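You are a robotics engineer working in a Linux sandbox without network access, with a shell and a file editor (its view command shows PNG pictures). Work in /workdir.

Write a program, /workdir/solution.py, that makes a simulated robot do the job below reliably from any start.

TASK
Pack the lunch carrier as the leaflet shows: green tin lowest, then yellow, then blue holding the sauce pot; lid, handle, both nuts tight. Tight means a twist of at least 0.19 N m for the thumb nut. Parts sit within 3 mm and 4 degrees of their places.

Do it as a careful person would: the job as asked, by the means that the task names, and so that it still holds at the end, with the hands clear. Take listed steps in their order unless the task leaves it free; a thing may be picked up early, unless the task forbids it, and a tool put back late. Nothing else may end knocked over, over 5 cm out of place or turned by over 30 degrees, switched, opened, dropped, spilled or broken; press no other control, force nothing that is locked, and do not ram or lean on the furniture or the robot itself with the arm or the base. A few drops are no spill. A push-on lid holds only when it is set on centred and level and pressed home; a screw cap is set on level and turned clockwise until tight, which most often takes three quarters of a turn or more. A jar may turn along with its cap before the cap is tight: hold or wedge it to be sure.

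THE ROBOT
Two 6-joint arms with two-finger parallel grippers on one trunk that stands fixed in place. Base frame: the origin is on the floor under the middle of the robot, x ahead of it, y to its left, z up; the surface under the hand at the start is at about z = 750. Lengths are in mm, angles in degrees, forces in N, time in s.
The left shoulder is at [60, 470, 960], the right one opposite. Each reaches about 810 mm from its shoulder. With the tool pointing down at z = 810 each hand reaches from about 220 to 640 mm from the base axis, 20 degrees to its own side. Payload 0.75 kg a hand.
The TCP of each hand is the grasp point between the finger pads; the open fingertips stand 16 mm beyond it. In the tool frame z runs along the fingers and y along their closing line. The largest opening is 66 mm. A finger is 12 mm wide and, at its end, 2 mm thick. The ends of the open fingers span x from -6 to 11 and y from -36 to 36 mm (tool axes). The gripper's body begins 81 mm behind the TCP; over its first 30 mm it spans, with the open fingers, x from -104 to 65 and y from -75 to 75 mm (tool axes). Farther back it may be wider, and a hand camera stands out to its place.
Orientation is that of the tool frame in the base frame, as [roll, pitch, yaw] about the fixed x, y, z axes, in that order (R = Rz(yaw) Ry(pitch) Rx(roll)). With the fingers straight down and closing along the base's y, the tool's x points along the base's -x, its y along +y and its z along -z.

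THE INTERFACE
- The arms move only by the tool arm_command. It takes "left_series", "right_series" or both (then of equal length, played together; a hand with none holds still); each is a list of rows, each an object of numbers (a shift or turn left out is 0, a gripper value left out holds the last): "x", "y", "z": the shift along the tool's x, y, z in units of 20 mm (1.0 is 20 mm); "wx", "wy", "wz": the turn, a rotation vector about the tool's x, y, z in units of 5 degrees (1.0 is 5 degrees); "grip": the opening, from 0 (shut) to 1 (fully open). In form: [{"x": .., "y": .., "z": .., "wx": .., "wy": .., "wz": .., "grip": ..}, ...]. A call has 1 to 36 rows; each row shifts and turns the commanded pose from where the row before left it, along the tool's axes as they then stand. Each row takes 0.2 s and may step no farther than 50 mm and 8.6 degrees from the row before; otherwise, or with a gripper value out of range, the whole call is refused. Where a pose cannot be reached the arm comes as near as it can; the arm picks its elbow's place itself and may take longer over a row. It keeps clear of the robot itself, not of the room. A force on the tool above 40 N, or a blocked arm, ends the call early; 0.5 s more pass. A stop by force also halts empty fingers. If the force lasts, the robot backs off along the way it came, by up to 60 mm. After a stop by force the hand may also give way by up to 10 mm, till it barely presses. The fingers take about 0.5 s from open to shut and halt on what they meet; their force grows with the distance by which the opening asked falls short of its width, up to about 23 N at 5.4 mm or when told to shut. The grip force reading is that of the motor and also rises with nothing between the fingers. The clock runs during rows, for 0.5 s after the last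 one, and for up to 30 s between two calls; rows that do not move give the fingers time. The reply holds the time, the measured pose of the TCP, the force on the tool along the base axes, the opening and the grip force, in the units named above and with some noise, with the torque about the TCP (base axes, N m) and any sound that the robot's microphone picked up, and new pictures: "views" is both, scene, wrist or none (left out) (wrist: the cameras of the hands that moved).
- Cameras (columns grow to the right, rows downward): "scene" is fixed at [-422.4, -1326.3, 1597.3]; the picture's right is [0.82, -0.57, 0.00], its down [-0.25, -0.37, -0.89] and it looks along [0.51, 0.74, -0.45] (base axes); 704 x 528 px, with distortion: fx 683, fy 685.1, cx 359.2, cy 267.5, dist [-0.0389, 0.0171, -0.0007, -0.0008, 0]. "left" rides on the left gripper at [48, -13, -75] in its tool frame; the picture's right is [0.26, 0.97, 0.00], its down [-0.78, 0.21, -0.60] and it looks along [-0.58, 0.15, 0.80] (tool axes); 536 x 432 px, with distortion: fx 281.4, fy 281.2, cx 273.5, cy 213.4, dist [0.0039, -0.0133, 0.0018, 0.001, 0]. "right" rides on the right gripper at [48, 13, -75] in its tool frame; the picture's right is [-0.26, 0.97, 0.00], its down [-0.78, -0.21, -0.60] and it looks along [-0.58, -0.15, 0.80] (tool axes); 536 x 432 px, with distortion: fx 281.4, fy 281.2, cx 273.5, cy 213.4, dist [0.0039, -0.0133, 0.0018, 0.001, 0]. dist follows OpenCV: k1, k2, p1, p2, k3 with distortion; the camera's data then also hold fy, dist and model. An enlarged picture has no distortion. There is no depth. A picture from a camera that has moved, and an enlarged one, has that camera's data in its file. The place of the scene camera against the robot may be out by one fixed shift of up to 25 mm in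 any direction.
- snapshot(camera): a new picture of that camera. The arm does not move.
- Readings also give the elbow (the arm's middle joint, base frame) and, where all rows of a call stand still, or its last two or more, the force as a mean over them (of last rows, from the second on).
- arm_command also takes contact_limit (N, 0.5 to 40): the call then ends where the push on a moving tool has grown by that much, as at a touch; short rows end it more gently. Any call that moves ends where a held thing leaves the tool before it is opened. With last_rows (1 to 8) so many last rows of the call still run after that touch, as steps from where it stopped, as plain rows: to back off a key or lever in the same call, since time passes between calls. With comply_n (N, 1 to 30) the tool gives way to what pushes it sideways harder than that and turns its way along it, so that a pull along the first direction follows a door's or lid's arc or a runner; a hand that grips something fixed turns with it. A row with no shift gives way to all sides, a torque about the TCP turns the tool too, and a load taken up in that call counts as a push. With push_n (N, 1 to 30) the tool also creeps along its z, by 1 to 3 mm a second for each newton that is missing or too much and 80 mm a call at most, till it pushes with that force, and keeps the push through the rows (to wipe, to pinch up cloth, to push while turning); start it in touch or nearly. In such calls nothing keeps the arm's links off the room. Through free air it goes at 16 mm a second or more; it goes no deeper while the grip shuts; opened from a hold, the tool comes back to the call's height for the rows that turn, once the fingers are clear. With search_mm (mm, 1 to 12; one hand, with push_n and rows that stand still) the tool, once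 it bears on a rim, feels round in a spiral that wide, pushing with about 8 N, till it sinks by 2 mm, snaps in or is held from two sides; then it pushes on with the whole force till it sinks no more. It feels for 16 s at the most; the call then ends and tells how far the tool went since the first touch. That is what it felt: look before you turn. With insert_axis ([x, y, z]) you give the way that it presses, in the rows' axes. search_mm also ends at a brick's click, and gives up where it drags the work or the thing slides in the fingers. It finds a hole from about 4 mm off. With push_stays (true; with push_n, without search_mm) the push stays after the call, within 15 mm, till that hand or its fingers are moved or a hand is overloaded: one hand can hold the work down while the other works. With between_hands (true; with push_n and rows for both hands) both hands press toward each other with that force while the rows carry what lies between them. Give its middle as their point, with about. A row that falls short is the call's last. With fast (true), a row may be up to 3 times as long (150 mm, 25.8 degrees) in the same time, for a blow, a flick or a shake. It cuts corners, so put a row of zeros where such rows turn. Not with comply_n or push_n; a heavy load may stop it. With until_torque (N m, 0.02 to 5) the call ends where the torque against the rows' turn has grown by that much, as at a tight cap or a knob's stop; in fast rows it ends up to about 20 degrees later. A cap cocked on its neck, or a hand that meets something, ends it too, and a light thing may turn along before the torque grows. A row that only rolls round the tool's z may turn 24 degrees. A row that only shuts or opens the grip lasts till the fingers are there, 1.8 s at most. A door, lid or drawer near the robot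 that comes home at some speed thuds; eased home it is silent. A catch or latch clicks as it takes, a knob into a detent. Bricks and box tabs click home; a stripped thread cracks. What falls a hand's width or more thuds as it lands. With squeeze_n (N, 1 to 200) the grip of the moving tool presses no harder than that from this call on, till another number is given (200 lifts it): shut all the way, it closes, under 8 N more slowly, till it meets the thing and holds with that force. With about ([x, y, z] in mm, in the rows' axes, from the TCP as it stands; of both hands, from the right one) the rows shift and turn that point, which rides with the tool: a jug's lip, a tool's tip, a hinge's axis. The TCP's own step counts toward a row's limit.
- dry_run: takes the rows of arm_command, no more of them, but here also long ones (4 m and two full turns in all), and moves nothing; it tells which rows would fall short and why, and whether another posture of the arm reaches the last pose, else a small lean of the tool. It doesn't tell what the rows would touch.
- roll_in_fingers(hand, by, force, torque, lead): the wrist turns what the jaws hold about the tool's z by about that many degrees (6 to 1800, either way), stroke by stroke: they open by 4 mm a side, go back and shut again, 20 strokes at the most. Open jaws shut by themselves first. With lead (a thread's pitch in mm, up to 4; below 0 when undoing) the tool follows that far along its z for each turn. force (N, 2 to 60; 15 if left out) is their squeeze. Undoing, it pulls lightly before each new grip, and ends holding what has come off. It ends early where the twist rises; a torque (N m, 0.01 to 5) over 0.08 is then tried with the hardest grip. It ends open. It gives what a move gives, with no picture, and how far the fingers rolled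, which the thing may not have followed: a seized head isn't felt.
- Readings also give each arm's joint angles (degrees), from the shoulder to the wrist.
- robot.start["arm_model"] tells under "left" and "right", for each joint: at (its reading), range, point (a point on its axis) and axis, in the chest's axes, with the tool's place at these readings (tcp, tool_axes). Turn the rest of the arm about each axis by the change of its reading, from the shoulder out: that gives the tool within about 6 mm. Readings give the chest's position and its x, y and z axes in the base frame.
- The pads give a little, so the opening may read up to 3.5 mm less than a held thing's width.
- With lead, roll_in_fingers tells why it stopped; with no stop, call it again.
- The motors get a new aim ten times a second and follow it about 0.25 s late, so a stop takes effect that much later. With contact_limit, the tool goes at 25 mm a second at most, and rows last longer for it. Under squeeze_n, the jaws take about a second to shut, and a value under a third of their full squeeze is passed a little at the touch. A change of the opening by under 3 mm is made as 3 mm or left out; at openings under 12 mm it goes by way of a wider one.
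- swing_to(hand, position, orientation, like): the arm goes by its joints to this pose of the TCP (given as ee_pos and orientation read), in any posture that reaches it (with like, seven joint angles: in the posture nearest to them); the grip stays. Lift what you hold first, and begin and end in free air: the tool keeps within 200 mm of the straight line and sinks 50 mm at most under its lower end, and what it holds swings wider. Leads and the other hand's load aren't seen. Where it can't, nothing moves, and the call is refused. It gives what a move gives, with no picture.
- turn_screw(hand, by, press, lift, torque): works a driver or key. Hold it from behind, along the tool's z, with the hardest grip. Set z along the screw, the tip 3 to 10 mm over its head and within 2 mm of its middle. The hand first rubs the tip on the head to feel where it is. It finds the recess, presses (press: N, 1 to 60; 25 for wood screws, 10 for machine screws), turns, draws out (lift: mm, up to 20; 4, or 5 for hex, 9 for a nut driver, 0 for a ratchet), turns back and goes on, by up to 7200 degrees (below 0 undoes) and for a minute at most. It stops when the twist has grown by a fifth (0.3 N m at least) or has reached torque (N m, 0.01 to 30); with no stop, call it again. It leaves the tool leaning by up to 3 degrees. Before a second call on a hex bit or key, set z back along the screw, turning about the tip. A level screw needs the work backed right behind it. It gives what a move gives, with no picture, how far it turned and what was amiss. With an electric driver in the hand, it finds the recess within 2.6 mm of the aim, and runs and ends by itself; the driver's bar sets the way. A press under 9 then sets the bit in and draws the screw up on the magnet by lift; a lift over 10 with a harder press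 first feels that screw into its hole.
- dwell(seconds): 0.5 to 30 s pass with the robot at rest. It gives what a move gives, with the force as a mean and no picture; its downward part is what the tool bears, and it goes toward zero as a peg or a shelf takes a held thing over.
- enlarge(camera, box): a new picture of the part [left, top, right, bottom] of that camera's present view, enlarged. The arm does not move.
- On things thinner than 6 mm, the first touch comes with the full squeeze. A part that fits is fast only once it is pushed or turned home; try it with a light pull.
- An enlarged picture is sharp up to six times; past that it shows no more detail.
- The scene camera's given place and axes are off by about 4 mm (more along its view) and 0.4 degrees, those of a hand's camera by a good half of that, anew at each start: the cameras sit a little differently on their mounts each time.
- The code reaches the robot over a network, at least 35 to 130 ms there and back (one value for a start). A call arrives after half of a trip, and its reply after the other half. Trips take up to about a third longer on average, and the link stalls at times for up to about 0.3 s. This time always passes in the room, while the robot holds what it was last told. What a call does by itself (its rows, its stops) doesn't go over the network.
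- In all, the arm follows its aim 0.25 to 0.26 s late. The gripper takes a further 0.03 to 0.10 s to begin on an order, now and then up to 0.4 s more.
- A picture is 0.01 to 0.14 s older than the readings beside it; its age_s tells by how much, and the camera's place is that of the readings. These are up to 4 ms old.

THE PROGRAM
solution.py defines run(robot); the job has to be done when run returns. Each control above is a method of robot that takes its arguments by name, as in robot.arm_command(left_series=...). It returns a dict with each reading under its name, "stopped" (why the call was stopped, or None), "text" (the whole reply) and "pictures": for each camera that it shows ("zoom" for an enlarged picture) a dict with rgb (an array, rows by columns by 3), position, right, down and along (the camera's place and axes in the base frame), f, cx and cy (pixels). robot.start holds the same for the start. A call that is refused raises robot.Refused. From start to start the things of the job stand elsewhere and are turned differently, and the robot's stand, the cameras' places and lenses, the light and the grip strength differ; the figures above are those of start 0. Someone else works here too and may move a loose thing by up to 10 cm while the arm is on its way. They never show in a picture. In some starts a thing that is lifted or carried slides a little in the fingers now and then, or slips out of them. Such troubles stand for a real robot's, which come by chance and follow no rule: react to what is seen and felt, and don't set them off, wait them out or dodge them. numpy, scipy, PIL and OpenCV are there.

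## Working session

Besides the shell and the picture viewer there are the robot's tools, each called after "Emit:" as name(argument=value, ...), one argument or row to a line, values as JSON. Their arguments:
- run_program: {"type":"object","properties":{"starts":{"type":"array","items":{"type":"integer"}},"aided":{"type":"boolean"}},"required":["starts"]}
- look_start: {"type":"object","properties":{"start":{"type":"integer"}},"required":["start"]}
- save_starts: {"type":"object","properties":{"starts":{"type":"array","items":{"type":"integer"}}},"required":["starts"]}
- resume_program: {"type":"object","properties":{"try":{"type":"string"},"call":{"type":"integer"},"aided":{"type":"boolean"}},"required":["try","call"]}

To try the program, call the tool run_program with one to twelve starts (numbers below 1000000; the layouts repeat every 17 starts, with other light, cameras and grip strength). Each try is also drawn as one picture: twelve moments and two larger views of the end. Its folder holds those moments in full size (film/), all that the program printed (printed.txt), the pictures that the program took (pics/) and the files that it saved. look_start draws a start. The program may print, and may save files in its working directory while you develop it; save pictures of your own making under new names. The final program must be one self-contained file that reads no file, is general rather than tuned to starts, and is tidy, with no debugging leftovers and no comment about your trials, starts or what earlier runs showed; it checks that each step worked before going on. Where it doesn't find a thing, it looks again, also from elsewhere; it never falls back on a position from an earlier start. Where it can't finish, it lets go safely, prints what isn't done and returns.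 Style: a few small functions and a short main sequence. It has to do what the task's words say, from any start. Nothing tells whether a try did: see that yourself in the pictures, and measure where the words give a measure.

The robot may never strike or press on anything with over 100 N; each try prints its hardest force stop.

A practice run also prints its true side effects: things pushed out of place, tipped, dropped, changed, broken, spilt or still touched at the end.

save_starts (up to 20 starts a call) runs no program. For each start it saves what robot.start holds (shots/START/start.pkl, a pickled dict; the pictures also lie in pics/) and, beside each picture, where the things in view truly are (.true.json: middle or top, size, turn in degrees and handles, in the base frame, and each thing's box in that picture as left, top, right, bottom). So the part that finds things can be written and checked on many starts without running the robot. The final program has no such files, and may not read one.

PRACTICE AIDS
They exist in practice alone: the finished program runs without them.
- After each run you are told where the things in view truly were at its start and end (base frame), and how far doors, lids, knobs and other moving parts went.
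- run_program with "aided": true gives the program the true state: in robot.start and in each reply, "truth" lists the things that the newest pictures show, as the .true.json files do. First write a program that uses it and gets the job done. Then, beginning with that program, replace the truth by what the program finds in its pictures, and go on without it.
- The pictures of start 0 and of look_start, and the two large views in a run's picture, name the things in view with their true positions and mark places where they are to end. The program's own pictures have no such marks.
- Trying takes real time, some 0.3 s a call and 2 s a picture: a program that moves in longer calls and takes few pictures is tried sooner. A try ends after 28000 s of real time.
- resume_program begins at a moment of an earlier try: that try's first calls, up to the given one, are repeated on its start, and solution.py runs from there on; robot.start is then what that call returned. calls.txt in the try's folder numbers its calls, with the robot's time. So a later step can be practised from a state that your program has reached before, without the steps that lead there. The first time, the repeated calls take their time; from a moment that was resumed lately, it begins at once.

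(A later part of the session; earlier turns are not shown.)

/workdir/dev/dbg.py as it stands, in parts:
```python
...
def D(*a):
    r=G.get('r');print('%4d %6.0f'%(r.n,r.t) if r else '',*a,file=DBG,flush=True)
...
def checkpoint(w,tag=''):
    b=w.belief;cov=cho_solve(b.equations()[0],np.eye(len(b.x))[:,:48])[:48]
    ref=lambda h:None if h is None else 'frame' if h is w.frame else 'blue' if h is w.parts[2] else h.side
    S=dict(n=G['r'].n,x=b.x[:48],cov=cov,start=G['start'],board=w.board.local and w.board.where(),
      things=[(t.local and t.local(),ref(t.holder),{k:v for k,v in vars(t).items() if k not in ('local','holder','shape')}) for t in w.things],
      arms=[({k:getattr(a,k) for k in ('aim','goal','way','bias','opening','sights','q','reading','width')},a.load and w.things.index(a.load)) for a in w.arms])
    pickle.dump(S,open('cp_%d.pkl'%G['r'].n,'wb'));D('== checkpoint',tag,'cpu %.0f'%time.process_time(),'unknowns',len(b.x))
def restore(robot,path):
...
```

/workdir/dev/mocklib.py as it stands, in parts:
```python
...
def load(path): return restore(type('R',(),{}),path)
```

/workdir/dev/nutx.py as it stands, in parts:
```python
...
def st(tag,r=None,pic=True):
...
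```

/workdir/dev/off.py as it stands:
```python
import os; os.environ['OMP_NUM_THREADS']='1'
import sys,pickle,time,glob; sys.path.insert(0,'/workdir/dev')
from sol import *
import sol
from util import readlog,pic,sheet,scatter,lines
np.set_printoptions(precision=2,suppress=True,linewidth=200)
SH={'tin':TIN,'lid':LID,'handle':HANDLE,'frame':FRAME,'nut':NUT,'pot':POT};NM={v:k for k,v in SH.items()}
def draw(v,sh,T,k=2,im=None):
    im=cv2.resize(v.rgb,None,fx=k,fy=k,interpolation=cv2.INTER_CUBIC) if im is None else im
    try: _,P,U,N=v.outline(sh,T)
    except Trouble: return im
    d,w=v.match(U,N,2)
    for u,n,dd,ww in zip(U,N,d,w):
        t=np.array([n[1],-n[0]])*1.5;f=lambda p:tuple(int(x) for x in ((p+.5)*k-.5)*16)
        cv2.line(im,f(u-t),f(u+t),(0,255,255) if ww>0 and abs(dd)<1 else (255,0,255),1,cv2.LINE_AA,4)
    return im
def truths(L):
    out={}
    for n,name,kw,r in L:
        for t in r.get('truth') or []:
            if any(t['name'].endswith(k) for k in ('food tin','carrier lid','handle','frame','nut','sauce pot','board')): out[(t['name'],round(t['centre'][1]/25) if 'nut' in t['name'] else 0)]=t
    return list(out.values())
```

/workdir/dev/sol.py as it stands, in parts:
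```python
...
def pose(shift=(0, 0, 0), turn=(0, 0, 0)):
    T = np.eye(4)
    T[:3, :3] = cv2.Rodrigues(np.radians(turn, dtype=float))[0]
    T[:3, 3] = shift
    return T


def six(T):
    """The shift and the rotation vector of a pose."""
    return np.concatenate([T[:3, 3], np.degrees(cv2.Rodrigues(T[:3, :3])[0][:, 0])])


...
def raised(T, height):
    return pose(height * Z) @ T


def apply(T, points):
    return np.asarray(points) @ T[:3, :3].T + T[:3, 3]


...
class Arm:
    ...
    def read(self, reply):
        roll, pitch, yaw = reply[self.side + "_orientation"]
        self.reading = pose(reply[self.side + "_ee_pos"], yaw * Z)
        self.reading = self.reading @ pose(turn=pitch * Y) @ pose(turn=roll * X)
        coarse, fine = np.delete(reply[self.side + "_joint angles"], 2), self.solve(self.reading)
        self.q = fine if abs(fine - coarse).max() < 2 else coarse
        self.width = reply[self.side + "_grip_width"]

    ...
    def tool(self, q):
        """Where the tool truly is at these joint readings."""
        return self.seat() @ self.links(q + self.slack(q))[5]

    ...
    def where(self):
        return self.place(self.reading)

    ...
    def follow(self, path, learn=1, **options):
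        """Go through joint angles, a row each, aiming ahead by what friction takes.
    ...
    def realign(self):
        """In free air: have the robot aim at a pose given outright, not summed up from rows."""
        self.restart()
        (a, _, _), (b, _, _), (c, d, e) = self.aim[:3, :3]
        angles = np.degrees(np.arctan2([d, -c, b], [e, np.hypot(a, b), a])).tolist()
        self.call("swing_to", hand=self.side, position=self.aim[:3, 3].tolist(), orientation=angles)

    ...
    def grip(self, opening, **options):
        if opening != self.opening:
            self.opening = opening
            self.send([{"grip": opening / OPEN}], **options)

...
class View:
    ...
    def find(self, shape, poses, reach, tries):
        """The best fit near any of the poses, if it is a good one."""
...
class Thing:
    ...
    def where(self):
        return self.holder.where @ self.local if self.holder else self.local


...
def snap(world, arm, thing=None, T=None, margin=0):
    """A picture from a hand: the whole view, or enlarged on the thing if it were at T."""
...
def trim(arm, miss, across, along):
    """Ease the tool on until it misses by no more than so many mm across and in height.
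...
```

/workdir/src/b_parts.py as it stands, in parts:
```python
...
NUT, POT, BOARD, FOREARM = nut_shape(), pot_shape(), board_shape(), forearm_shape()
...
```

```bash
cd /workdir && cat src/k_*.py src/l_*.py dev/nutx.py dev/resume.py dev/dbg.py dev/log.py dev/mk.py dev/ed.py
```

```text
# ------------------------------------------------------------------------------- the job

SEATS = {"green tin": 6.3, "yellow tin": 44.4, "blue tin": 82.5, "sauce pot": 12.4,
         "lid": 120.6, "handle": 140.6, "nut": 149}  # heights over the foot of the part's base
RING_TOP = 20
HOVER = 30


def seats(world, part):
    """The poses in its base at which a part may end."""
    height = SEATS[part.name]
    if part.shape is not NUT:
        return [pose(height * Z, yaw * Z) for yaw in range(0, 360, 90 if part.shape is POT else 180)]
    taken = [np.sign(thing.local()[0, 3]) for thing in world.stacked() if thing.shape is NUT]
    return [pose((end * ROD_X, 0, height), yaw * Z)
            for end in (1, -1) if end not in taken for yaw in range(0, 360, 60)]


def entry_height(part):
    """How far above its seat a part meets the rods, or the pot its ring."""
    return (RING_TOP if part.shape is POT else ROD_TOP) - SEATS[part.name] - HOLE_FOOT[part.shape]


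def bring_frame_in_reach(world):
    """Take a step toward having the frame where each rod can be reached from straight above."""
    def cost(poses, crowd):
        farther = np.max([reach(arm, poses) for arm in world.arms], 0)
        return 100 * ~rods_in_reach(world, poses, 4) + crowd + farther / 150

    if not shift(world, world.frame, cost):
        raise Trouble("no place for the frame within reach")


def plan_fitting(world, part):
    """The hold that puts a part on; or None, after a step that makes such a hold possible."""
    goals = [world.base(part).where() @ seat for seat in seats(world, part)]

    def fitting(holds):
        upright = [h for h in holds if part.shape is not NUT or angle(h.grasp[:3, 2], -Z) < 1]
        return usable(world, part, upright, goals, entry_height(part) + HOVER)

    holds = takes(world, part)
    direct = fitting(holds) if part.flat or part.shape.size > 50 else []
    if direct:
        return direct[0]
    gives = fitting(all_holds(world, part))
    arms = {hold.arm for hold in gives[:1] + holds[:1]}

    def cost(poses, crowd):
        return crowd + sum(np.maximum(reach(arm, poses), 520) for arm in arms) / 100

    if not (gives and shift(world, part, cost, lambda T: usable(world, part, gives, [T]))):
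        raise Trouble(f"no way to bring the {part.name} to the frame {len(holds)} {len(gives)}")
    return None


def tool_for(world, part, seat, height):
    """The tool pose that holds a part at a height above its seat."""
    return world.base(part).where() @ raised(seat, height) @ inv(part.local())


def off_seat(world, part, seat):
    """How far a part is beside its seat, how far above it, and how much it is tilted."""
    T = inv(world.base(part).where() @ seat) @ part.where()
    points = np.outer((1, -1), X) * ROD_X * (part.shape.size > 50)
    return norm((apply(T, points) - points)[:, :2], axis=1).max(), T[2, 3], angle(T[:3, 2], Z)


def line_up(world, arm, part, seat):
    """Hold a part so that a dip of the shoulder alone will take its holes onto the rods."""
    entry = entry_height(part)
    arm.glide(tool_for(world, part, seat, entry + HOVER - 5))
    measure(world, arm.other, [part, world.base(part)])
    holes = np.outer((1, -1), X) * ROD_X * (part.shape.size > 50) + HOLE_FOOT[part.shape] * Z
    dip = DIP * np.degrees(1 / reach(arm, part.where()))

    def miss(q):
        ends = apply(world.base(part).where() @ raised(seat, entry), holes)
        now, then = (apply(arm.tool(p) @ part.local(), holes) - ends for p in (q, q + dip))
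        landing = now + (then - now) * now[:, 2:] / (now - then)[:, 2:]
        return np.r_[landing[:, :2].flat, now[:, 2].min() - 6]

    tool = tool_for(world, part, seat, entry)
    arm.glide(arm.tool(arm.line(tool, tool, 1)[0] - 18 * dip), learn=0)
    for within in (1, 0.3):
        trim(arm, miss, within, 2.5)
        look(world, arm.other, part)
        off_seat(world, part, seat)
    return dip


def jiggle(arm, size):
    """Move the tool to and fro by its wrist, so that its load drops into place."""
    middle = arm.goal
    J = np.transpose([(arm.links(middle + joint)[5] - arm.links(middle)[5])[:2, 3]
                      for joint in np.eye(6)]) * (0, 0, 0, 1, 1, 0)
    star = ring(size, 0, count=7)[np.arange(8) * 3 % 7, :2] @ np.linalg.pinv(J).T
    arm.follow([*(middle + star.repeat(2, axis=0)), middle], learn=0)


def seated(world, arm, part, seat):
    """Whether a hand sees the part in its place."""
    measure(world, arm, [part, world.base(part)])
    beside, above, tilt = off_seat(world, part, seat)
    return beside < 2.6 and above < 1.5 and tilt < (1.7 if part.shape.size > 50 else 3.5)


def lower(world, arm, part, seat, start):
    """Let a part down onto its seat, keeping to the line of the rods, and let go."""
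    for height in np.linspace(start, min(start, 8), int(start / 30) + 2)[1:]:
        arm.glide(tool_for(world, part, seat, height), 4, learn=0.6)
    arm.glide(tool_for(world, part, seat, -5), 3, learn=0)
    for size in (2, 3, 4, 5):
        arm.grip(0)
        jiggle(arm, size)
        release(world, arm, part, world.base(part))
        if seated(world, arm.other, part, seat):
            break
    arm.glide(raised(arm.tool(arm.goal), entry_height(part) + HOVER), 8)


def slide_on(world, arm, part, seat):
    """Thread a part on the rods; the other hand sees whether they have gone in."""
    entry = entry_height(part)
    for _ in range(5):
        dip = line_up(world, arm, part, seat)
        for _ in range(2):
            arm.ease(dip * max(0, off_seat(world, part, seat)[1] - entry + 10))
        if look(world, arm.other, part):
            _, height, tilt = off_seat(world, part, seat)
            if height + ROD_X * np.radians(tilt) < entry - 4:
                return lower(world, arm, part, seat, height)
    raise Trouble(f"the {part.name} does not go on the rods")


def fit_part(world, part):
    """Take one step toward having the part in its place."""
    if world.missing():
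        return search(world)
    if not rods_in_reach(world, world.frame.where(), 0) and not world.stacked():
        return bring_frame_in_reach(world)
    hold = plan_fitting(world, part)
    if hold:
        seat = inv(world.base(part).where()) @ hold.place
        pick(world, part, hold)
        go_to(world, hold.arm, tool_for(world, part, seat, entry_height(part) + HOVER))
        slide_on(world, hold.arm, part, seat)


def put_aside(world, arm):
    """Set what a hand holds down at the nearest free spot."""
    thing = arm.load
    poses, crowd = spots(world, thing)
    hold = Hold(arm, inv(thing.local()), roll=arm.q[5])
    for T in islice(cheapest(poses, 100 * crowd + detour(thing, poses)), 200):
        if usable(world, thing, [hold], [T]):
            return set_down(world, arm, T @ hold.grasp)
    raise Trouble(f"no room to set down the {thing.name}")


def recover(world, trouble):
    """Get the hands free and clear, and find again what was lost."""
    lost = trouble.thing if isinstance(trouble, Lost) else None
    around = lost and lost.where()[:3, 3]
    for arm in world.arms:
        if arm.load and not arm.holds_load():
            arm.load = None
            arm.grip(opening_for(lost.shape))
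        if arm.opening != OPEN:
            arm.follow(sweep(arm, arm.goal, lifted(arm, arm.goal, LIFT)))
    for arm in world.arms:
        if arm.load:
            park(world, arm.other)
            return put_aside(world, arm)
    if lost:
        lost.local = lost.holder = None
        search(world, around)


def pack(world, part):
    for _ in range(12):
        try:
            fit_part(world, part)
        except Trouble as trouble:
            recover(world, trouble)
        if part in world.stacked():
            return
    raise Trouble(f"the {part.name} would not go on")


def run(robot):
    world = World(robot)
    survey(world)
    for part in world.parts[:6]:
        pack(world, part)
IMS=[];LAB=[]
def st(tag,r=None,pic=True):
    r=r or robot.last
    msg=(tag,'q6 %.0f'%a.q[5],a.reading[:3,3],'w',a.width,'F',r.get(a.side+'_contact_force'),'M',r.get(a.side+'_torque'),[l for l in r['text'].split('\n') if not l.startswith(('left_','right_','chest','time','left j','right j'))])
    if pic:
        v=snap(w,a.other,part,w.frame.where()@raised(seat,8),14);IMS.append(v.rgb);LAB.append(tag)
        tt=[(t['centre'],t['yaw'],t['tilt']) for t in robot.last['truth'] if ('nut' in t['name'] and norm(np.subtract(t['centre'],a.reading[:3,3]))<60) or 'frame' in t['name']]
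        cv2.imwrite('fits/%04d.jpg'%robot.n,v.rgb[...,::-1])
        msg+=(tt,)
    D(*msg)
def turn(deg,step=8):
    a.follow(np.linspace(a.goal,a.goal+np.eye(6)[5]*deg*a.sign,int(abs(deg)/step)+2)[1:],0)
w=restore(robot,'/workdir/runs/021_start9/cp_501.pkl');exec(open('/workdir/dev/nutx.py').read())
part=w.parts[6];a=w.arms[1];seat=pose((-68,0,149),120*Z)
turn(-240)
_m=measure
def measure(w,o,things):
    _m(w,o,things);look(w,a,part)
dip=line_up(w,a,part,seat)
for k in range(3):
    a.ease(dip*4);st('dip')
for k in range(4):
    turn(60);st('turn')
checkpoint(w)
r=a.call('roll_in_fingers',hand='right',by=360,force=15,torque=0.25,lead=1);st('roll',r)
r=a.call('roll_in_fingers',hand='right',by=1800,force=15,torque=0.25,lead=1);st('roll',r)
r=a.call('roll_in_fingers',hand='right',by=1800,force=15,torque=0.25,lead=1);st('roll',r)
import traceback
DBG=open('dbg.txt','w');G={}
def D(*a):
    r=G.get('r');print('%4d %6.0f'%(r.n,r.t) if r else '',*a,file=DBG,flush=True)
def truth_of(thing):
    T=thing.where();c=apply(T,(0,0,{TIN:21.3,LID:10,HANDLE:22.7,FRAME:81,NUT:7,POT:11.5}[thing.shape]))
    tt=[t for t in getattr(G['r'],'last',{}).get('truth') or [] if t['name'].replace(' food','').endswith(thing.name) and 'pitcher' not in t['name']]
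    if not tt: return ''
    t=min(tt,key=lambda t:norm(c-t['centre']))
    yaw=np.degrees(np.arctan2(T[1,0],T[0,0]))
    return 'err %s yaw %.1f tilt %.1f/%s z %s'%((c-t['centre']).round(1),(yaw-t['yaw']+90)%180-90 if thing.shape.size>50 else 0,angle(T[:3,2],Z),t['tilt'],t['foot_top_z'])
def draw(v,sh,T,k=1):
    im=cv2.resize(v.rgb,None,fx=k,fy=k,interpolation=cv2.INTER_CUBIC)
    try: _,P,U,N=v.outline(sh,T)
    except Trouble: return im
    d,w=v.match(U,N,2)
    for u,n,dd,ww in zip(U,N,d,w):
        t=np.array([n[1],-n[0]])*1.5;f=lambda p:tuple(int(x) for x in ((p+.5)*k-.5)*16)
        cv2.line(im,f(u-t),f(u+t),(0,255,255) if ww>0 and abs(dd)<1 else (255,0,255),1,cv2.LINE_AA,4)
    return im
os.makedirs('fits',exist_ok=True)
def wrap(name,before=None,after=None,owner=None):
    f=getattr(owner,name) if owner else globals().get(name)
    if f is None: return
    def g(*a,**k):
        if before: before(*a,**k)
        try: r=f(*a,**k)
        except Trouble as e:
            if not hasattr(e,'told'): e.told=1;D('!!',name,e)
            raise
        if after: after(r,*a,**k)
        return r
    setattr(owner,name,g) if owner else globals().__setitem__(name,g)
def fit_after(r,v,sh,T): G.setdefault('fits',[]).append(r)
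def find_before(v,sh,poses,*a,**k): G['fits']=[]
def find_after(r,v,sh,poses,*a,**k):
    b=r or max(G['fits'],key=lambda f:f.share,default=None)
    cv2.imwrite('fits/%04d%s.jpg'%(G['r'].n,'' if r else '_no'),draw(v,sh,b.T if b else poses[0])[...,::-1],[1,85])
    nm=lambda sh:([k for k,s in globals().items() if s is sh]+[o for o in range(70) if hand_shape(o) is sh])[0];C=inv(v.T)
    with open('sights.pkl','ab') as f: pickle.dump((G['r'].n,nm(sh),v.T,C@poses[0],b and (C@b.T,b.share),[(nm(s),C@T) for s,T in v.bodies]),f)
    if not r: D('  no fit',[k for k,s in globals().items() if s is sh][0],poses[0][:3,3].round(),b and '%.2f/%d'%(b.share,b.count))
wrap('fit',None,fit_after,View);wrap('find',find_before,find_after,View)
def note_after(r,w,a,t,v,f): D('  saw',t.name,a.side[0],'%.2f/%d'%(f.share,f.count),'n',t.sights,'flat' if t.flat else '',t.where()[:3,3].round(1),truth_of(t))
wrap('note',None,note_after)
def checkpoint(w,tag=''):
    b=w.belief;cov=cho_solve(b.equations()[0],np.eye(len(b.x))[:,:48])[:48]
    ref=lambda h:None if h is None else 'frame' if h is w.frame else 'blue' if h is w.parts[2] else h.side
    S=dict(n=G['r'].n,x=b.x[:48],cov=cov,start=G['start'],board=w.board.local and w.board.where(),
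      things=[(t.local and t.local(),ref(t.holder),{k:v for k,v in vars(t).items() if k not in ('local','holder','shape')}) for t in w.things],
      arms=[({k:getattr(a,k) for k in ('aim','goal','way','bias','opening','sights','q','reading','width')},a.load and w.things.index(a.load)) for a in w.arms])
    pickle.dump(S,open('cp_%d.pkl'%G['r'].n,'wb'));D('== checkpoint',tag,'cpu %.0f'%time.process_time(),'unknowns',len(b.x))
def restore(robot,path):
    S=pickle.load(open(path,'rb'));robot.start=G['start']=S['start'];robot.n=S['n'];w=World(robot);b=w.belief
    info=inv(S['cov'])-np.diag(b.sigma**-2);e,V=np.linalg.eigh(info);e=np.maximum(e,1e-6);A=np.sqrt(e)[:,None]*V.T
    m=np.linalg.solve(A.T@A,inv(S['cov'])@S['x']);b.x[:48]=S['x'];b.facts.append([lambda:A@(b.x[:48]-m),np.arange(48),A])
    w.put(w.board,S['board'])
    for a,(d,l) in zip(w.arms,S['arms']): vars(a).update(d);a.load=None if l is None else w.things[l]
    for t,(T,h,d) in zip(w.things,S['things']):
        vars(t).update(d);t.holder={None:None,'frame':w.frame,'blue':w.parts[2],'left':w.arms[0],'right':w.arms[1]}[h]
        t.local=None if T is None else b.near(T,*((1,.5) if t.sights else (15,15)))
    return w
wrap('fit_part',lambda w,p:checkpoint(w,'fit_part '+p.name))
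for _n in ('slide_on','screw_on','tighten','put_in'): wrap(_n,lambda w,a,p,*r,_n=_n:checkpoint(w,_n+' '+p.name))
wrap('pick',lambda w,t,m:D('PICK',t.name,m.arm.side,'lean %.0f'%angle(m.grasp[:3,2],-Z),six(m.grasp)[:3].round(),'->',six(m.place).round()),lambda r,w,t,m:D(' held',m.arm.width))
wrap('trim',lambda *a,**k:G.__setitem__('n0',G['r'].n),lambda r,a,m,*x,**k:D(' trimmed in',G['r'].n-G['n0'],m(a.q).round(1),'w',a.width))
wrap('off_seat',None,lambda r,w,p,s:D(' off_seat',p.name,np.round(r,1)))
wrap('scan',lambda w,a,c,s:D('SCAN',a.side,c.round()))
wrap('release',lambda w,a,*h:D(' let go',a.width))
wrap('recover',lambda w,e:D('RECOVER',e))
for _n in ('face','travel','measure','shift','plan_fitting','set_down','line_up','lower','search'): wrap(_n)
wrap('send',owner=Arm)
wrap('survey',None,lambda r,w:D('SURVEYED board',six(w.board.where()).round(1),*['\n   '+str(w.belief.x[a.errors].round(1)) for a in w.arms]))
wrap('__init__',lambda w,r:G.update(w=w),owner=World)
_run=run
def run(robot):
    fresh=len(robot.start.get('pictures') or {})>2;robot=G['r']=Log(robot);G['start']=robot.start
    try:
        if fresh: return _run(robot)
        globals()['robot']=robot;exec(open('/workdir/dev/resume.py').read(),globals())
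    except Exception: D(traceback.format_exc());print(traceback.format_exc()[-120:])
    finally: checkpoint(G['w'],'END')
MOV=open('mov.txt','w')
def follow_after(r,a,path,*x,**k): print(G['r'].n,a.side[0],len(path),'goal',a.goal.round(1),'miss',(a.q-a.goal).round(2),'bias',a.bias.round(2),'way',a.way.astype(int),'tcp',(a.where()-a.tool(a.goal))[:3,3].round(1),file=MOV,flush=True)
wrap('follow',None,follow_after,Arm)
import pickle, time, os, sys
np.set_printoptions(precision=2,suppress=True,linewidth=200)
cv2.setNumThreads(1)
try:
    import threadpoolctl; threadpoolctl.threadpool_limits(1)
except Exception: pass
class Log:
    def __init__(s,robot): s.r=robot;s.start=robot.start;s.Refused=robot.Refused;s.f=open('log.pkl','wb');s.n=0;s.t=0;s.dump('start',{},robot.start)
    def dump(s,name,kw,r):
        pickle.dump((s.n,name,kw,{k:(v if k!='pictures' else {c:{a:(b if a!='rgb' else cv2.imencode('.jpg',b,[1,97,cv2.IMWRITE_JPEG_SAMPLING_FACTOR,cv2.IMWRITE_JPEG_SAMPLING_FACTOR_444])[1]) for a,b in p.items()} for c,p in v.items()}) for k,v in r.items()}),s.f);s.f.flush()
    def __getattr__(s,name):
        def call(**kw):
            r=getattr(s.r,name)(**kw);s.n+=1;s.t=r.get('time_s',s.t);s.last=r;s.dump(name,kw,r)
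            return r
        return call
import glob,sys
def source(): return ''.join(open(f).read() for f in sorted(glob.glob('/workdir/src/[a-z]_*.py')))
if __name__=='__main__':
    s=source()
    open('/workdir/dev/sol.py','w').write(s)
    for f in sys.argv[1:]: s+='\n\n'+open('/workdir/dev/'+f).read()
    open('/workdir/solution.py','w').write(s.rstrip()+'\n')
def _p(f):
    import glob;return f if '/' in f else glob.glob('/workdir/src/'+f+'_*.py')[0]
def sub(f,a,b,cnt=1):
    f=_p(f);s=open(f).read();assert a in s,(f,a);open(f,'w').write(s.replace(a,b,cnt))
def between(f,a,b,new):
    f=_p(f);s=open(f).read();i=s.index(a);j=s.index(b,i+1) if b else len(s);open(f,'w').write(s[:i]+new+s[j:])
```

```bash
cd /workdir && ls runs runs/024_start9 runs/024_start9/fits; cat dev/show.sh; cut -c1-330 runs/024_start9/dbg.txt | tail -22; cat dev/mock.py dev/mocklib.py
```

```text
runs:
002_start1
003_start1
004_start1
005_start1
005_start5
005_start8
006_start1
007_start1
007_start9
008_start1
009_start1
010_start1
011_start17
012_start18
012_start20
012_start21
012_start22
012_start23
012_start24
012_start27
012_start29
012_start30
012_start31
012_start32
013_start5
014_start9
015_start9
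016_start9
017_start9
018_start9
019_start9
020_start9
021_start9
022_start9
023_start9
024_start9

runs/024_start9:
calls.txt
cp_542.pkl
cp_548.pkl
dbg.txt
film
film.png
fits
log.pkl
mov.txt
pics
printed.txt
sights.pkl
solution.py

runs/024_start9/fits:
0505.jpg
0506.jpg
0509_no.jpg
0510.jpg
0513_no.jpg
0514.jpg
0516.jpg
0517.jpg
0518.jpg
0522.jpg
0528.jpg
0530.jpg
0532.jpg
0534.jpg
0536.jpg
0538.jpg
0540.jpg
0542.jpg
0544.jpg
0546.jpg
0548.jpg
# show.sh RUNGLOB [from-call]
awk -v f=${2:-0} '$1+0>=f' /workdir/runs/$1*/dbg.txt | grep -v '^ *File\|\^\^\|try: r=' | cut -c1-140 | sed 's/  */ /g' | head -${3:-90}
 514   1012   saw frame l 0.55/112 n 3 flat [404.5 -30.8 758. ] err [-0.5  2.2 -0. ] yaw -0.1 tilt 0.0/0 z [758.0, 920.0]
 516   1020   saw nut l 0.67/85 n 2  [431.4 -93.9 937.3] err [ 3.5  1.1 -1.7] yaw 0.0 tilt 1.2/1 z [939.0, 954.0]
 517   1020   saw frame l 0.54/189 n 4 flat [404.8 -30.8 758. ] err [-0.3  2.2 -0. ] yaw 0.1 tilt 0.0/0 z [758.0, 920.0]
 518   1020   saw nut r 0.94/47 n 3  [426.  -93.8 939.1] err [-1.8  1.3  0.1] yaw 0.0 tilt 1.6/1 z [939.0, 954.0]
 521   1026  trimmed in 2 [0.1 0.6 0.1 0.6 0.6] w 24.8
 522   1026   saw nut l 0.78/80 n 4  [429.8 -92.9 926.6] err [-1.2  2.  -0.4] yaw 0.0 tilt 0.9/2 z [926.0, 942.0]
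 522   1026  off_seat nut [ 1.1 19.6  0.9]
 527   1031  trimmed in 5 [-0.3 -0.4 -0.3 -0.4 -2.9] w 24.8
 528   1031   saw nut l 0.78/69 n 5  [429.2 -94.2 923.1] err [-0.8  1.8 -0.9] yaw 0.0 tilt 0.2/1 z [923.0, 938.0]
 528   1031  off_seat nut [ 0.3 16.1  0.2]
 530   1032 dip q6 -122 [428.8 -97.4 942.4] w 24.8 F [0.3, -1.1, 1.4] M [-0.05, -0.02, 0.0] [] [([405.0, -33.0, 839.0], -68.0, 0), ([430.0, -96.0, 930.0], 161.0, 1)]
 532   1034 dip q6 -122 [428.2 -97.8 938. ] w 24.8 F [-4.1, -4.1, 0.8] M [0.02, -0.03, -0.04] [] [([405.0, -33.0, 839.0], -68.0, 0), ([430.0, -96.0, 926.0], 161.0, 1)]
 534   1035 dip q6 -122 [428.4 -97.6 937.6] w 24.8 F [-6.9, -6.5, 2.5] M [0.16, -0.17, 0.0] [] [([405.0, -33.0, 839.0], -68.0, 0), ([430.0, -96.0, 925.0], 161.0, 1)]
 536   1038 turn q6 -63 [428.1 -97.9 932.4] w 24.6 F [-3.9, -3.8, 0.4] M [-0.04, 0.04, 0.05] [] [([405.0, -33.0, 839.0], -69.0, 0), ([429.0, -97.0, 920.0], 101.0, 0)]
 538   1040 turn q6 -2 [428.2 -97.8 932. ] w 24.6 F [-4.9, -3.7, 0.7] M [0.3, 0.01, 0.05] [] [([405.0, -33.0, 839.0], -69.0, 0), ([430.0, -97.0, 920.0], 40.0, 0)]
 540   1043 turn q6 58 [428.1 -97.9 931.6] w 24.6 F [0.2, -1.0, 5.0] M [0.05, -0.16, 0.04] [] [([405.0, -33.0, 839.0], -69.0, 0), ([430.0, -97.0, 920.0], -20.0, 0)]
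 542   1045 turn q6 117 [427.9 -98.  931.5] w 24.6 F [-3.2, -3.0, 1.0] M [0.08, 0.1, 0.02] [] [([405.0, -33.0, 839.0], -69.0, 0), ([429.0, -97.0, 919.0], -80.0, 0)]
 542   1045 == checkpoint  cpu 6 unknowns 150
 544   1074 roll q6 157 [427.5 -98.7 933. ] w 24.6 F [3.0, 1.9, 2.1] M [-0.14, 0.04, 0.04] ['fingers rolled: 72.0', 'strokes: 4', 'stopped: the arm has no room for the strokes'] [([405.0, -34.0, 839.0], -69.0, 0), ([429.0, -97.0, 919.0], -152.0, 0)]
 546   1109 roll q6 146 [426.7 -99.9 935.5] w 24.8 F [2.2, 1.3, 1.9] M [0.0, -0.06, 0.04] ['fingers rolled: 27.0', 'strokes: 3', 'stopped: the arm has no room for the strokes'] [([404.0, -34.0, 839.0], -70.0, 0), ([428.0, -97.0, 919.0], 180.0, 0)]
 548   1181 roll q6 175 [424.7 -98.6 930.6] w 65.8 F [1.7, 2.0, -0.2] M [0.03, 0.01, -0.06] ['fingers rolled: 231.0', 'strokes: 4'] [([406.0, -30.0, 839.0], -72.0, 0), ([428.0, -95.0, 919.0], -57.0, 0)]
 548   1181 == checkpoint END cpu 6 unknowns 150
import sys; sys.path.insert(0,'/workdir/dev')
from mocklib import *
jig=float(os.environ.get('JIG',0))
for s in map(int,sys.argv[1:]):
    rng=np.random.default_rng(s);t0=time.time();st=pickle.load(open(f'/workdir/shots/{s%17}/start.pkl','rb'));w=World(type('R',(),{'start':st}));out.clear()
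    TT=layout(s%17);b=[t for t in TT if 'bamboo' in t['name']][0];w.put(w.board,pose([*b['centre'][:2],758],(b['yaw']+90)*Z))
    for a in w.arms: w.belief.x[a.errors[12:15]]=rng.normal(0,5,3)*(s>16)
    for t in TT:
        for th in w.missing():
            if t['name'].replace(' food','').endswith(th.name) and 'pitcher' not in t['name']:
                T=pose(t['centre'],t['tilt']*np.sign(t['centre'][0]-b['centre'][0])*Y)@pose(-t['size'][2]/2*Z,t['yaw']*Z);w.put(th,T);look(w,0,th);break
    if jig:
        th=w.things[rng.integers(9)]
        for _ in range(50):
            T=pose(np.r_[rng.uniform(-jig,jig,2),0])@th.where()
            if not in_the_way(w,th,T) and abs(T[0,3]-b['centre'][0])<115: w.put(th,T);look(w,0,th);break
    try:
        for a in w.arms: park(w,a)
        for part in w.parts:
            for k in range(8):
                if part.holder is w.frame: break
                fit_part(w,part)
            else: raise Trouble('too many')
    except Trouble as e: out.append('!!! %s'%e)
    print(s,len(out),' '.join(out),'| %.0fs'%(time.time()-t0),flush=True)
# kinematic dry run of the planner on the true layouts
import sys; sys.path.insert(0,'/workdir/dev')
from off import *
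import json
def layout(s):
    seen={}
    for f in glob.glob(f'/workdir/shots/{s}/pics/*.true.json'):
        d=json.load(open(f))
        for t in (d if isinstance(d,list) else d.get('things',d)): seen[(t['name'],tuple(t['centre']))]=t
    return list(seen.values())
def follow(a,path,learn=1,**k): a.q=a.goal=path[-1];a.reading=a.links(a.q)[5];a.rows=getattr(a,'rows',0)+len(path)
def grip(a,o,**k): a.opening=o;a.width=o
def check(a):
    if a.load: a.width=GRIP_WIDTH[a.load.shape]
Arm.follow=follow;Arm.grip=grip;Arm.check_load=check
def look(w,a,t,reach=0): t.sights+=1;t.flat=t.where()[2,2]>.995;return True
sol.look=look
out=[]
_pick=sol.pick
def pick(w,t,m):
    out.append('%s:%s%d>(%d,%d,%d)'%(t.name.split()[0],m.arm.side[0],angle(m.grasp[:3,2],-Z),*six(m.place)[[0,1,5]]) if m.place[2,3]<760 else '%s:%s%d'%(t.name.split()[0].upper(),m.arm.side[0],angle(m.grasp[:3,2],-Z)));_pick(w,t,m)
sol.pick=pick
if hasattr(sol,'screw_on'): sol.screw_on=sol.slide_on

_d=open('/workdir/dev/dbg.py').read();G={}
exec(_d[_d.index('def restore'):_d.index("wrap('fit_part'")])
def load(path): return restore(type('R',(),{}),path)
```

View /workdir/start0/pics/000_scene.png

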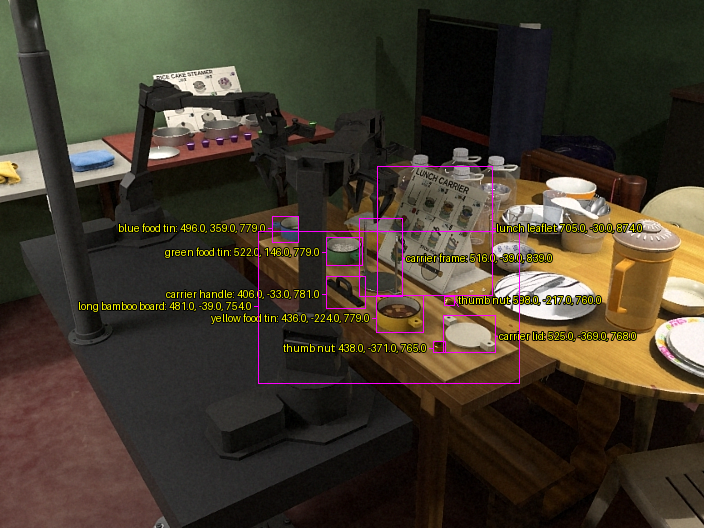

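```bash
cd /workdir && python -c "
import cv2,numpy as np
ims=[cv2.resize(cv2.imread('runs/024_start9/fits/%s.jpg'%n),(536,432)) for n in ('0518','0528','0534','0536','0540','0548')]
cv2.imwrite('tmp/s.png',np.vstack([np.hstack(ims[:3]),np.hstack(ims[3:])]))"; cat runs/024_start9/calls.txt | tail -12 | cut -c1-200
```

```text
537 1040.1 s arm_command
538 1040.2 s enlarge
539 1042.7 s arm_command
540 1042.7 s enlarge
541 1045.2 s arm_command
542 1045.2 s enlarge
543 1074.2 s roll_in_fingers
544 1074.3 s enlarge
545 1108.7 s roll_in_fingers
546 1108.8 s enlarge
547 1181.0 s roll_in_fingers
548 1181.0 s enlarge
```

View /workdir/tmp/s.png

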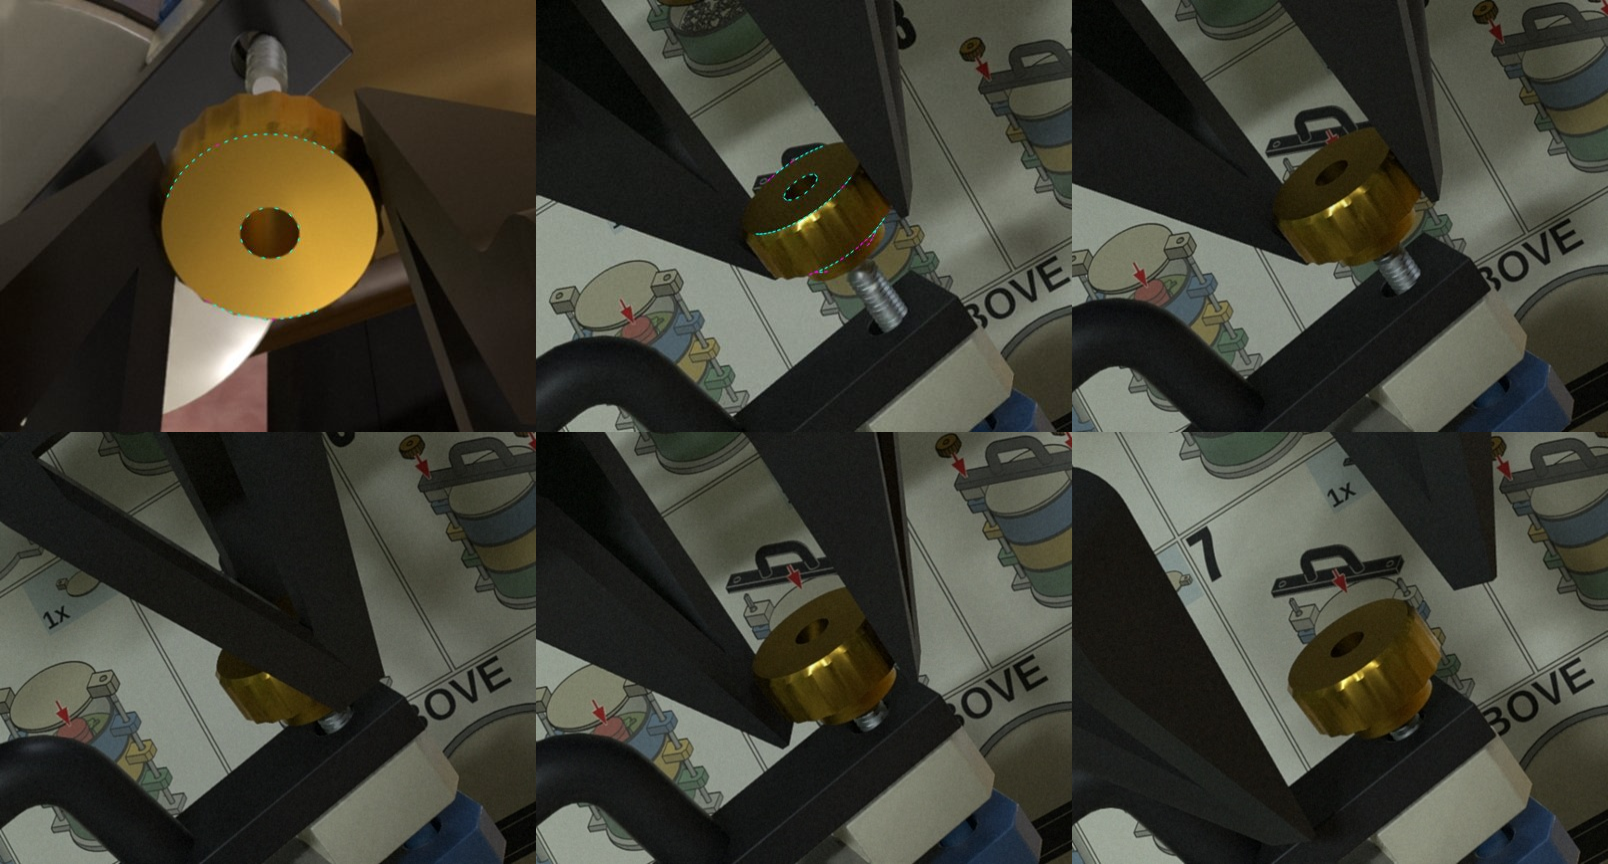

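```bash
cd /workdir && cat > dev/resume.py <<'E'
w=restore(robot,'/workdir/runs/024_start9/cp_542.pkl');exec(open('/workdir/dev/nutx.py').read())
part=w.parts[6];a=w.arms[1];seat=pose((-68,0,149),120*Z)
def spin(arm,roll,step=8,**o):
    end=np.r_[arm.goal[:5],roll*arm.sign]
    arm.follow(np.linspace(arm.goal,end,int(abs(end-arm.goal).max()/step)+2)[1:],0,**o)
def own():
    v=snap(w,a,part,part.where(),12);f=v.find(NUT,[part.where()],12,2)
    if f: D('   nut in tool',six(inv(a.where())@f.T)[:3],'tilt',(inv(a.where())@f.T)[:2,2]*57.3,'in frame',(inv(w.frame.where())@f.T)[:3,3],f.share)
for k in range(9):
    own()
    P=a.where()
    a.grip(33)
    a.realign()
    st('open',pic=False)
    spin(a,-160)
    trim(a,lambda q: apply(a.tool(q)-raised(P,3*(k==0)),10*Z),0.5,1)
    a.grip(0);st('shut',pic=False)
    own()
    try: spin(a,160,until_torque=0.12)
    except Trouble as e:
        st('stop');break
    st('turned')
checkpoint(w)
E
python dev/mk.py log.py dbg.py
```

```text
(no output)
```

Emit:
resume_program(
  try="024_start9",
  call=542,
  aided=true,
)

```text
start 9: the program ran to its end; ended at 1249 s after 105 calls; force stops 0; side effects: lc nut is still touched; picture: runs/025_start9/film.png
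truly, at the start (base frame, mm): carrier frame middle [430.0, -64.0, 839.0], turned -90.0 degrees; green food tin middle [435.0, 121.0, 779.0], turned -90.0 degrees; yellow food tin middle [351.0, -249.0, 779.0], turned -90.0 degrees; blue food tin middle [413.0, 310.0, 779.0], turned 33.0 degrees; red sauce pot middle [296.0, 61.0, 769.0], turned 35.0 degrees; carrier lid middle [460.0, -433.0, 768.0], turned 12.0 degrees; carrier handle middle [320.0, -59.0, 781.0], turned -90.0 degrees; thumb nut middle [436.0, -176.0, 765.0], turned -13.0 degrees; thumb nut middle [497.0, -248.0, 765.0], turned -66.0 degrees; long bamboo board middle [395.0, -64.0, 754.0], turned -90.0 degrees; rice crumb middle [562.0, -226.0, 753.0], turned -90.0 degrees; rice crumb middle [590.0, -202.0, 753.0], turned -20.0 degrees; lunch leaflet middle [613.0, -35.0, 874.0], turned -90.0 degrees; rice crumb middle [622.0, -214.0, 753.0], turned -170.0 degrees; dirty spoon middle [730.0, -311.0, 766.0], turned 1.0 degrees; swirl plate middle [710.0, -342.0, 761.0], turned -90.0 degrees
truly, at the end (base frame, mm): carrier frame middle [408.0, -43.0, 839.0], turned -65.0 degrees; green food tin middle [408.0, -44.0, 786.0], turned -65.0 degrees; yellow food tin middle [409.0, -43.0, 824.0], turned -65.0 degrees; blue food tin middle [409.0, -43.0, 862.0], turned 116.0 degrees; carrier lid middle [409.0, -42.0, 892.0], turned 115.0 degrees; carrier handle middle [409.0, -45.0, 925.0], turned -65.0 degrees; thumb nut middle [436.0, -175.0, 765.0], turned -13.0 degrees; thumb nut middle [437.0, -104.0, 914.0], turned -47.0 degrees; long bamboo board middle [396.0, -63.0, 754.0], turned -90.0 degrees; lunch leaflet middle [613.0, -35.0, 874.0], turned -90.0 degrees; rice crumb middle [562.0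, -226.0, 753.0], turned -90.0 degrees; rice crumb middle [590.0, -202.0, 753.0], turned -20.0 degrees; rice crumb middle [622.0, -214.0, 753.0], turned -170.0 degrees; dirty teaspoon middle [763.0, -196.0, 790.0], turned -104.0 degrees; dirty spoon middle [730.0, -311.0, 766.0], turned 1.0 degrees; blue pattern bowl middle [778.0, -165.0, 776.0], turned -90.0 degrees
```

```bash
cd /workdir && cut -c1-260 runs/025*/dbg.txt | sed 's/  */ /g'
```

```text
 543 0 nut in tool [ 0.29 -0.62 19.52] tilt [-0.41 -1.16] in frame [-70. 1.52 153.66] 0.8571428571428571
 545 1048 open q6 118 [427.5 -98.1 928.8] w 33.4 F [-1.1, -0.4, 1.2] M [0.02, -0.04, -0.02] []
 551 1062 trimmed in 5 [0.1 0.1 1.3] w 33.4
 552 1063 shut q6 -160 [426.7 -98.8 935.9] w 24.6 F [-5.8, -6.0, 0.2] M [0.16, -0.23, -0.02] []
 553 1063 nut in tool [-0.84 -1.84 23.98] tilt [-0.37 1.51] in frame [-69.02 3.31 153.54] 0.8269230769230769
 556 1072 turned q6 160 [426.6 -99.4 934.9] w 24.6 F [3.7, 2.0, 5.0] M [-0.07, 0.3, 0.09] [] [([404.0, -34.0, 839.0], -70.0, 0), ([428.0, -98.0, 919.0], -40.0, 0)]
 557 1072 nut in tool [ 0.1 -1.37 23.66] tilt [-1.44 -0.23] in frame [-70.25 3.64 152.86] 0.9038461538461539
 559 1075 open q6 160 [426.6 -99.4 931.9] w 33.6 F [0.0, -0.5, 1.6] M [0.01, 0.05, -0.02] []
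 567 1091 trimmed in 6 [ 0.2 -0.5 1.3] w 33.6
 568 1092 shut q6 -160 [426.3 -99.6 936.4] w 24.8 F [4.2, 4.4, 0.0] M [0.13, -0.06, -0.03] []
 569 1092 nut in tool [-0.87 -1.88 25.05] tilt [-0.53 1.57] in frame [-69.65 4.02 152.99] 0.8653846153846154
 572 1102 turned q6 160 [ 424.8 -100.4 936.5] w 24.6 F [5.8, 5.9, -0.6] M [-0.04, 0.2, 0.03] [] [([404.0, -35.0, 839.0], -71.0, 0), ([426.0, -99.0, 918.0], -2.0, 0)]
 573 1102 nut in tool [ 0.12 -1.61 25.96] tilt [-1.81 -0.19] in frame [-70.47 5.95 152.17] 0.8867924528301887
 575 1104 open q6 160 [ 424.7 -100.7 935.5] w 32.7 F [1.5, 1.8, 2.7] M [-0.01, 0.02, 0.03] []
 585 1124 trimmed in 8 [0.4 0.5 0.6] w 32.7
 586 1125 shut q6 -160 [ 425.2 -100.1 937.1] w 25.1 F [-1.7, -1.9, 1.9] M [-0.05, -0.01, -0.02] []
 587 1125 no fit NUT [425. -99. 917.] 0.48/52
 590 1134 turned q6 161 [425.2 -99.7 936.4] w 25.1 F [-1.0, -2.2, 0.2] M [0.07, 0.0, 0.05] [] [([404.0, -35.0, 839.0], -71.0, 0), ([427.0, -99.0, 917.0], 38.0, 0)]
 591 1134 nut in tool [-0.82 -1.32 27.12] tilt [-1.13 -0.09] in frame [-70.71 5.62 150.92] 0.8653846153846154
 593 1136 open q6 161 [424.5 -99.2 933.5] w 32.9 F [0.3, 0.3, 1.6] M [0.0, 0.05, -0.01] []
 600 1152 trimmed in 5 [0.2 0.5 0.7] w 32.9
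 601 1153 shut q6 -160 [425.9 -99.9 937.1] w 24.6 F [-1.7, -3.4, 1.0] M [0.11, 0.08, -0.01] []
 602 1153 nut in tool [ 0.68 -1.04 23.24] tilt [0.39 0.65] in frame [-70.37 2.68 155.48] 0.5576923076923077
 605 1163 turned q6 160 [425.9 -99.4 936.2] w 24.4 F [-2.9, -4.0, 0.5] M [0.07, 0.15, 0.06] [] [([404.0, -35.0, 839.0], -70.0, 0), ([427.0, -99.0, 916.0], 81.0, 0)]
 606 1163 nut in tool [ 2.47 -0.52 22.52] tilt [-1.19 0.23] in frame [-68.8 1.71 155.27] 0.5416666666666666
 608 1165 open q6 160 [426. -99.3 933.9] w 33.4 F [0.1, 0.5, 2.2] M [-0.04, 0.02, -0.02] []
 614 1180 trimmed in 4 [-0.1 -0.2 0.4] w 33.4
 615 1181 shut q6 -160 [425.9 -99.9 936.8] w 24.8 F [4.3, 4.3, -0.4] M [-0.04, 0.08, 0.01] []
 616 1181 nut in tool [ 0.97 -0.57 23.65] tilt [0.97 0.02] in frame [-70.73 2.14 154.79] 0.5384615384615384
 619 1191 turned q6 160 [424.7 -98.1 937.3] w 24.6 F [5.2, 3.9, 0.5] M [-0.09, 0.14, 0.04] [] [([404.0, -34.0, 840.0], -71.0, 1), ([426.0, -98.0, 916.0], 120.0, 1)]
 620 1191 no fit NUT [425. -97. 917.] 0.50/52
 622 1193 open q6 160 [424.7 -98.1 935.2] w 32.7 F [0.8, -0.4, 2.2] M [0.0, 0.01, 0.0] []
 630 1209 trimmed in 6 [-0.4 -0.6 0.9] w 32.7
 631 1210 shut q6 -160 [424.6 -99.2 937.9] w 24.8 F [-1.9, -2.5, 3.3] M [-0.08, -0.09, 0.01] []
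 632 1210 nut in tool [ 0.74 -0.75 25.72] tilt [1.12 0.4 ] in frame [-69.33 3.28 153.78] 0.5849056603773585
 635 1220 turned q6 160 [424.6 -99.4 936.9] w 24.8 F [3.3, 1.5, 3.9] M [0.02, 0.12, 0.03] [] [([404.0, -34.0, 839.0], -71.0, 0), ([426.0, -98.0, 914.0], 160.0, 0)]
 636 1220 nut in tool [ 1.47 -1.21 26.04] tilt [1.42 1.31] in frame [-68.35 3.93 152.42] 0.6181818181818182
 638 1222 open q6 160 [423.7 -98.8 934.1] w 32.9 F [0.7, 0.4, 1.4] M [0.01, 0.0, -0.03] []
 643 1236 trimmed in 3 [-0.5 0.4 -0.1] w 32.9
 644 1236 shut q6 -160 [424.1 -99.7 937. ] w 24.4 F [9.6, 7.6, -0.1] M [-0.03, 0.16, 0.0] []
 645 1236 no fit NUT [424. -98. 917.] 0.49/49
 646 1249 !! send the right arm stopped: stopped in row 32 (right hand): the held thing left the tool; the commanded pose is now the measured one
 647 1249 stop q6 85 [421.6 -99. 938.8] w 0.0 F [-0.1, 1.0, -2.8] M [-0.07, 0.16, 0.01] ['stopped in row 32 (right hand): the held thing left the tool; the commanded pose is now the measured one'] [([408.0, -43.0, 839.0], -65.0, 0), ([437.0, -104.0, 914.0],
 647 1249 == checkpoint cpu 3 unknowns 198
 647 1249 == checkpoint END cpu 3 unknowns 198
```

```bash
cd /workdir && ls runs/025_start9/fits; python -c "
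import cv2,numpy as np,glob
ims=[cv2.resize(cv2.imread(glob.glob('runs/025_start9/fits/%s*.jpg'%n)[0]),(536,432)) for n in ('0553','0602','0632','0605','0635','0647')]
cv2.imwrite('tmp/s.png',np.vstack([np.hstack(ims[:3]),np.hstack(ims[3:])]))"; python - <<'E'
import pickle
f=open('/workdir/runs/025_start9/log.pkl','rb')
try:
  while 1:
    n,name,kw,r=pickle.load(f)
    if name=='enlarge' and kw['camera']=='left':
        print(n,[(t['name'][-6:],t['centre'][2],t['tilt'],t['foot_top_z']) for t in r['truth'] if any(k in t['name'] for k in ('lid','handle','nut','blue f'))])
except EOFError: print([t for t in r['truth'] if 'nut' in t['name']])
E
```

```text
0543.jpg
0553.jpg
0556.jpg
0557.jpg
0569.jpg
0572.jpg
0573.jpg
0587_no.jpg
0590.jpg
0591.jpg
0602.jpg
0605.jpg
0606.jpg
0616.jpg
0619.jpg
0620_no.jpg
0632.jpg
0635.jpg
0636.jpg
0645_no.jpg
0647.jpg
556 [('od tin', 862.0, 0, [841.0, 884.0]), ('er lid', 889.0, 0, [879.0, 899.0]), ('handle', 922.0, 0, [899.0, 945.0]), ('mb nut', 765.0, 0, [758.0, 772.0]), ('mb nut', 919.0, 0, [911.0, 926.0])]
572 [('od tin', 862.0, 0, [841.0, 884.0]), ('er lid', 889.0, 0, [879.0, 899.0]), ('handle', 922.0, 0, [899.0, 945.0]), ('mb nut', 765.0, 0, [758.0, 772.0]), ('mb nut', 918.0, 0, [910.0, 925.0])]
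590 [('od tin', 862.0, 0, [841.0, 884.0]), ('er lid', 889.0, 0, [879.0, 899.0]), ('handle', 922.0, 0, [899.0, 945.0]), ('mb nut', 765.0, 0, [758.0, 772.0]), ('mb nut', 917.0, 0, [909.0, 924.0])]
605 [('od tin', 862.0, 0, [841.0, 884.0]), ('er lid', 889.0, 0, [879.0, 899.0]), ('handle', 922.0, 0, [899.0, 945.0]), ('mb nut', 765.0, 0, [758.0, 772.0]), ('mb nut', 916.0, 0, [909.0, 923.0])]
619 [('od tin', 863.0, 1, [841.0, 886.0]), ('er lid', 890.0, 1, [879.0, 901.0]), ('handle', 923.0, 1, [899.0, 947.0]), ('mb nut', 765.0, 0, [758.0, 772.0]), ('mb nut', 916.0, 1, [909.0, 924.0])]
635 [('od tin', 862.0, 0, [841.0, 884.0]), ('er lid', 889.0, 0, [879.0, 899.0]), ('handle', 922.0, 0, [899.0, 946.0]), ('mb nut', 765.0, 0, [758.0, 772.0]), ('mb nut', 914.0, 0, [907.0, 921.0])]
647 [('od tin', 862.0, 0, [841.0, 884.0]), ('er lid', 892.0, 4, [877.0, 907.0]), ('handle', 925.0, 4, [897.0, 953.0]), ('mb nut', 765.0, 0, [758.0, 772.0]), ('mb nut', 914.0, 0, [906.0, 921.0])]
[{'name': 'thumb nut', 'centre': [436.0, -175.0, 765.0], 'size': [26.0, 26.0, 14.0], 'yaw': -13.0, 'tilt': 0, 'foot_top_z': [758.0, 772.0]}, {'name': 'thumb nut', 'centre': [437.0, -104.0, 914.0], 'size': [26.0, 26.0, 14.0], 'yaw': -47.0, 'tilt': 0, 'foot_top_z': [906.0, 921.0]}]
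```

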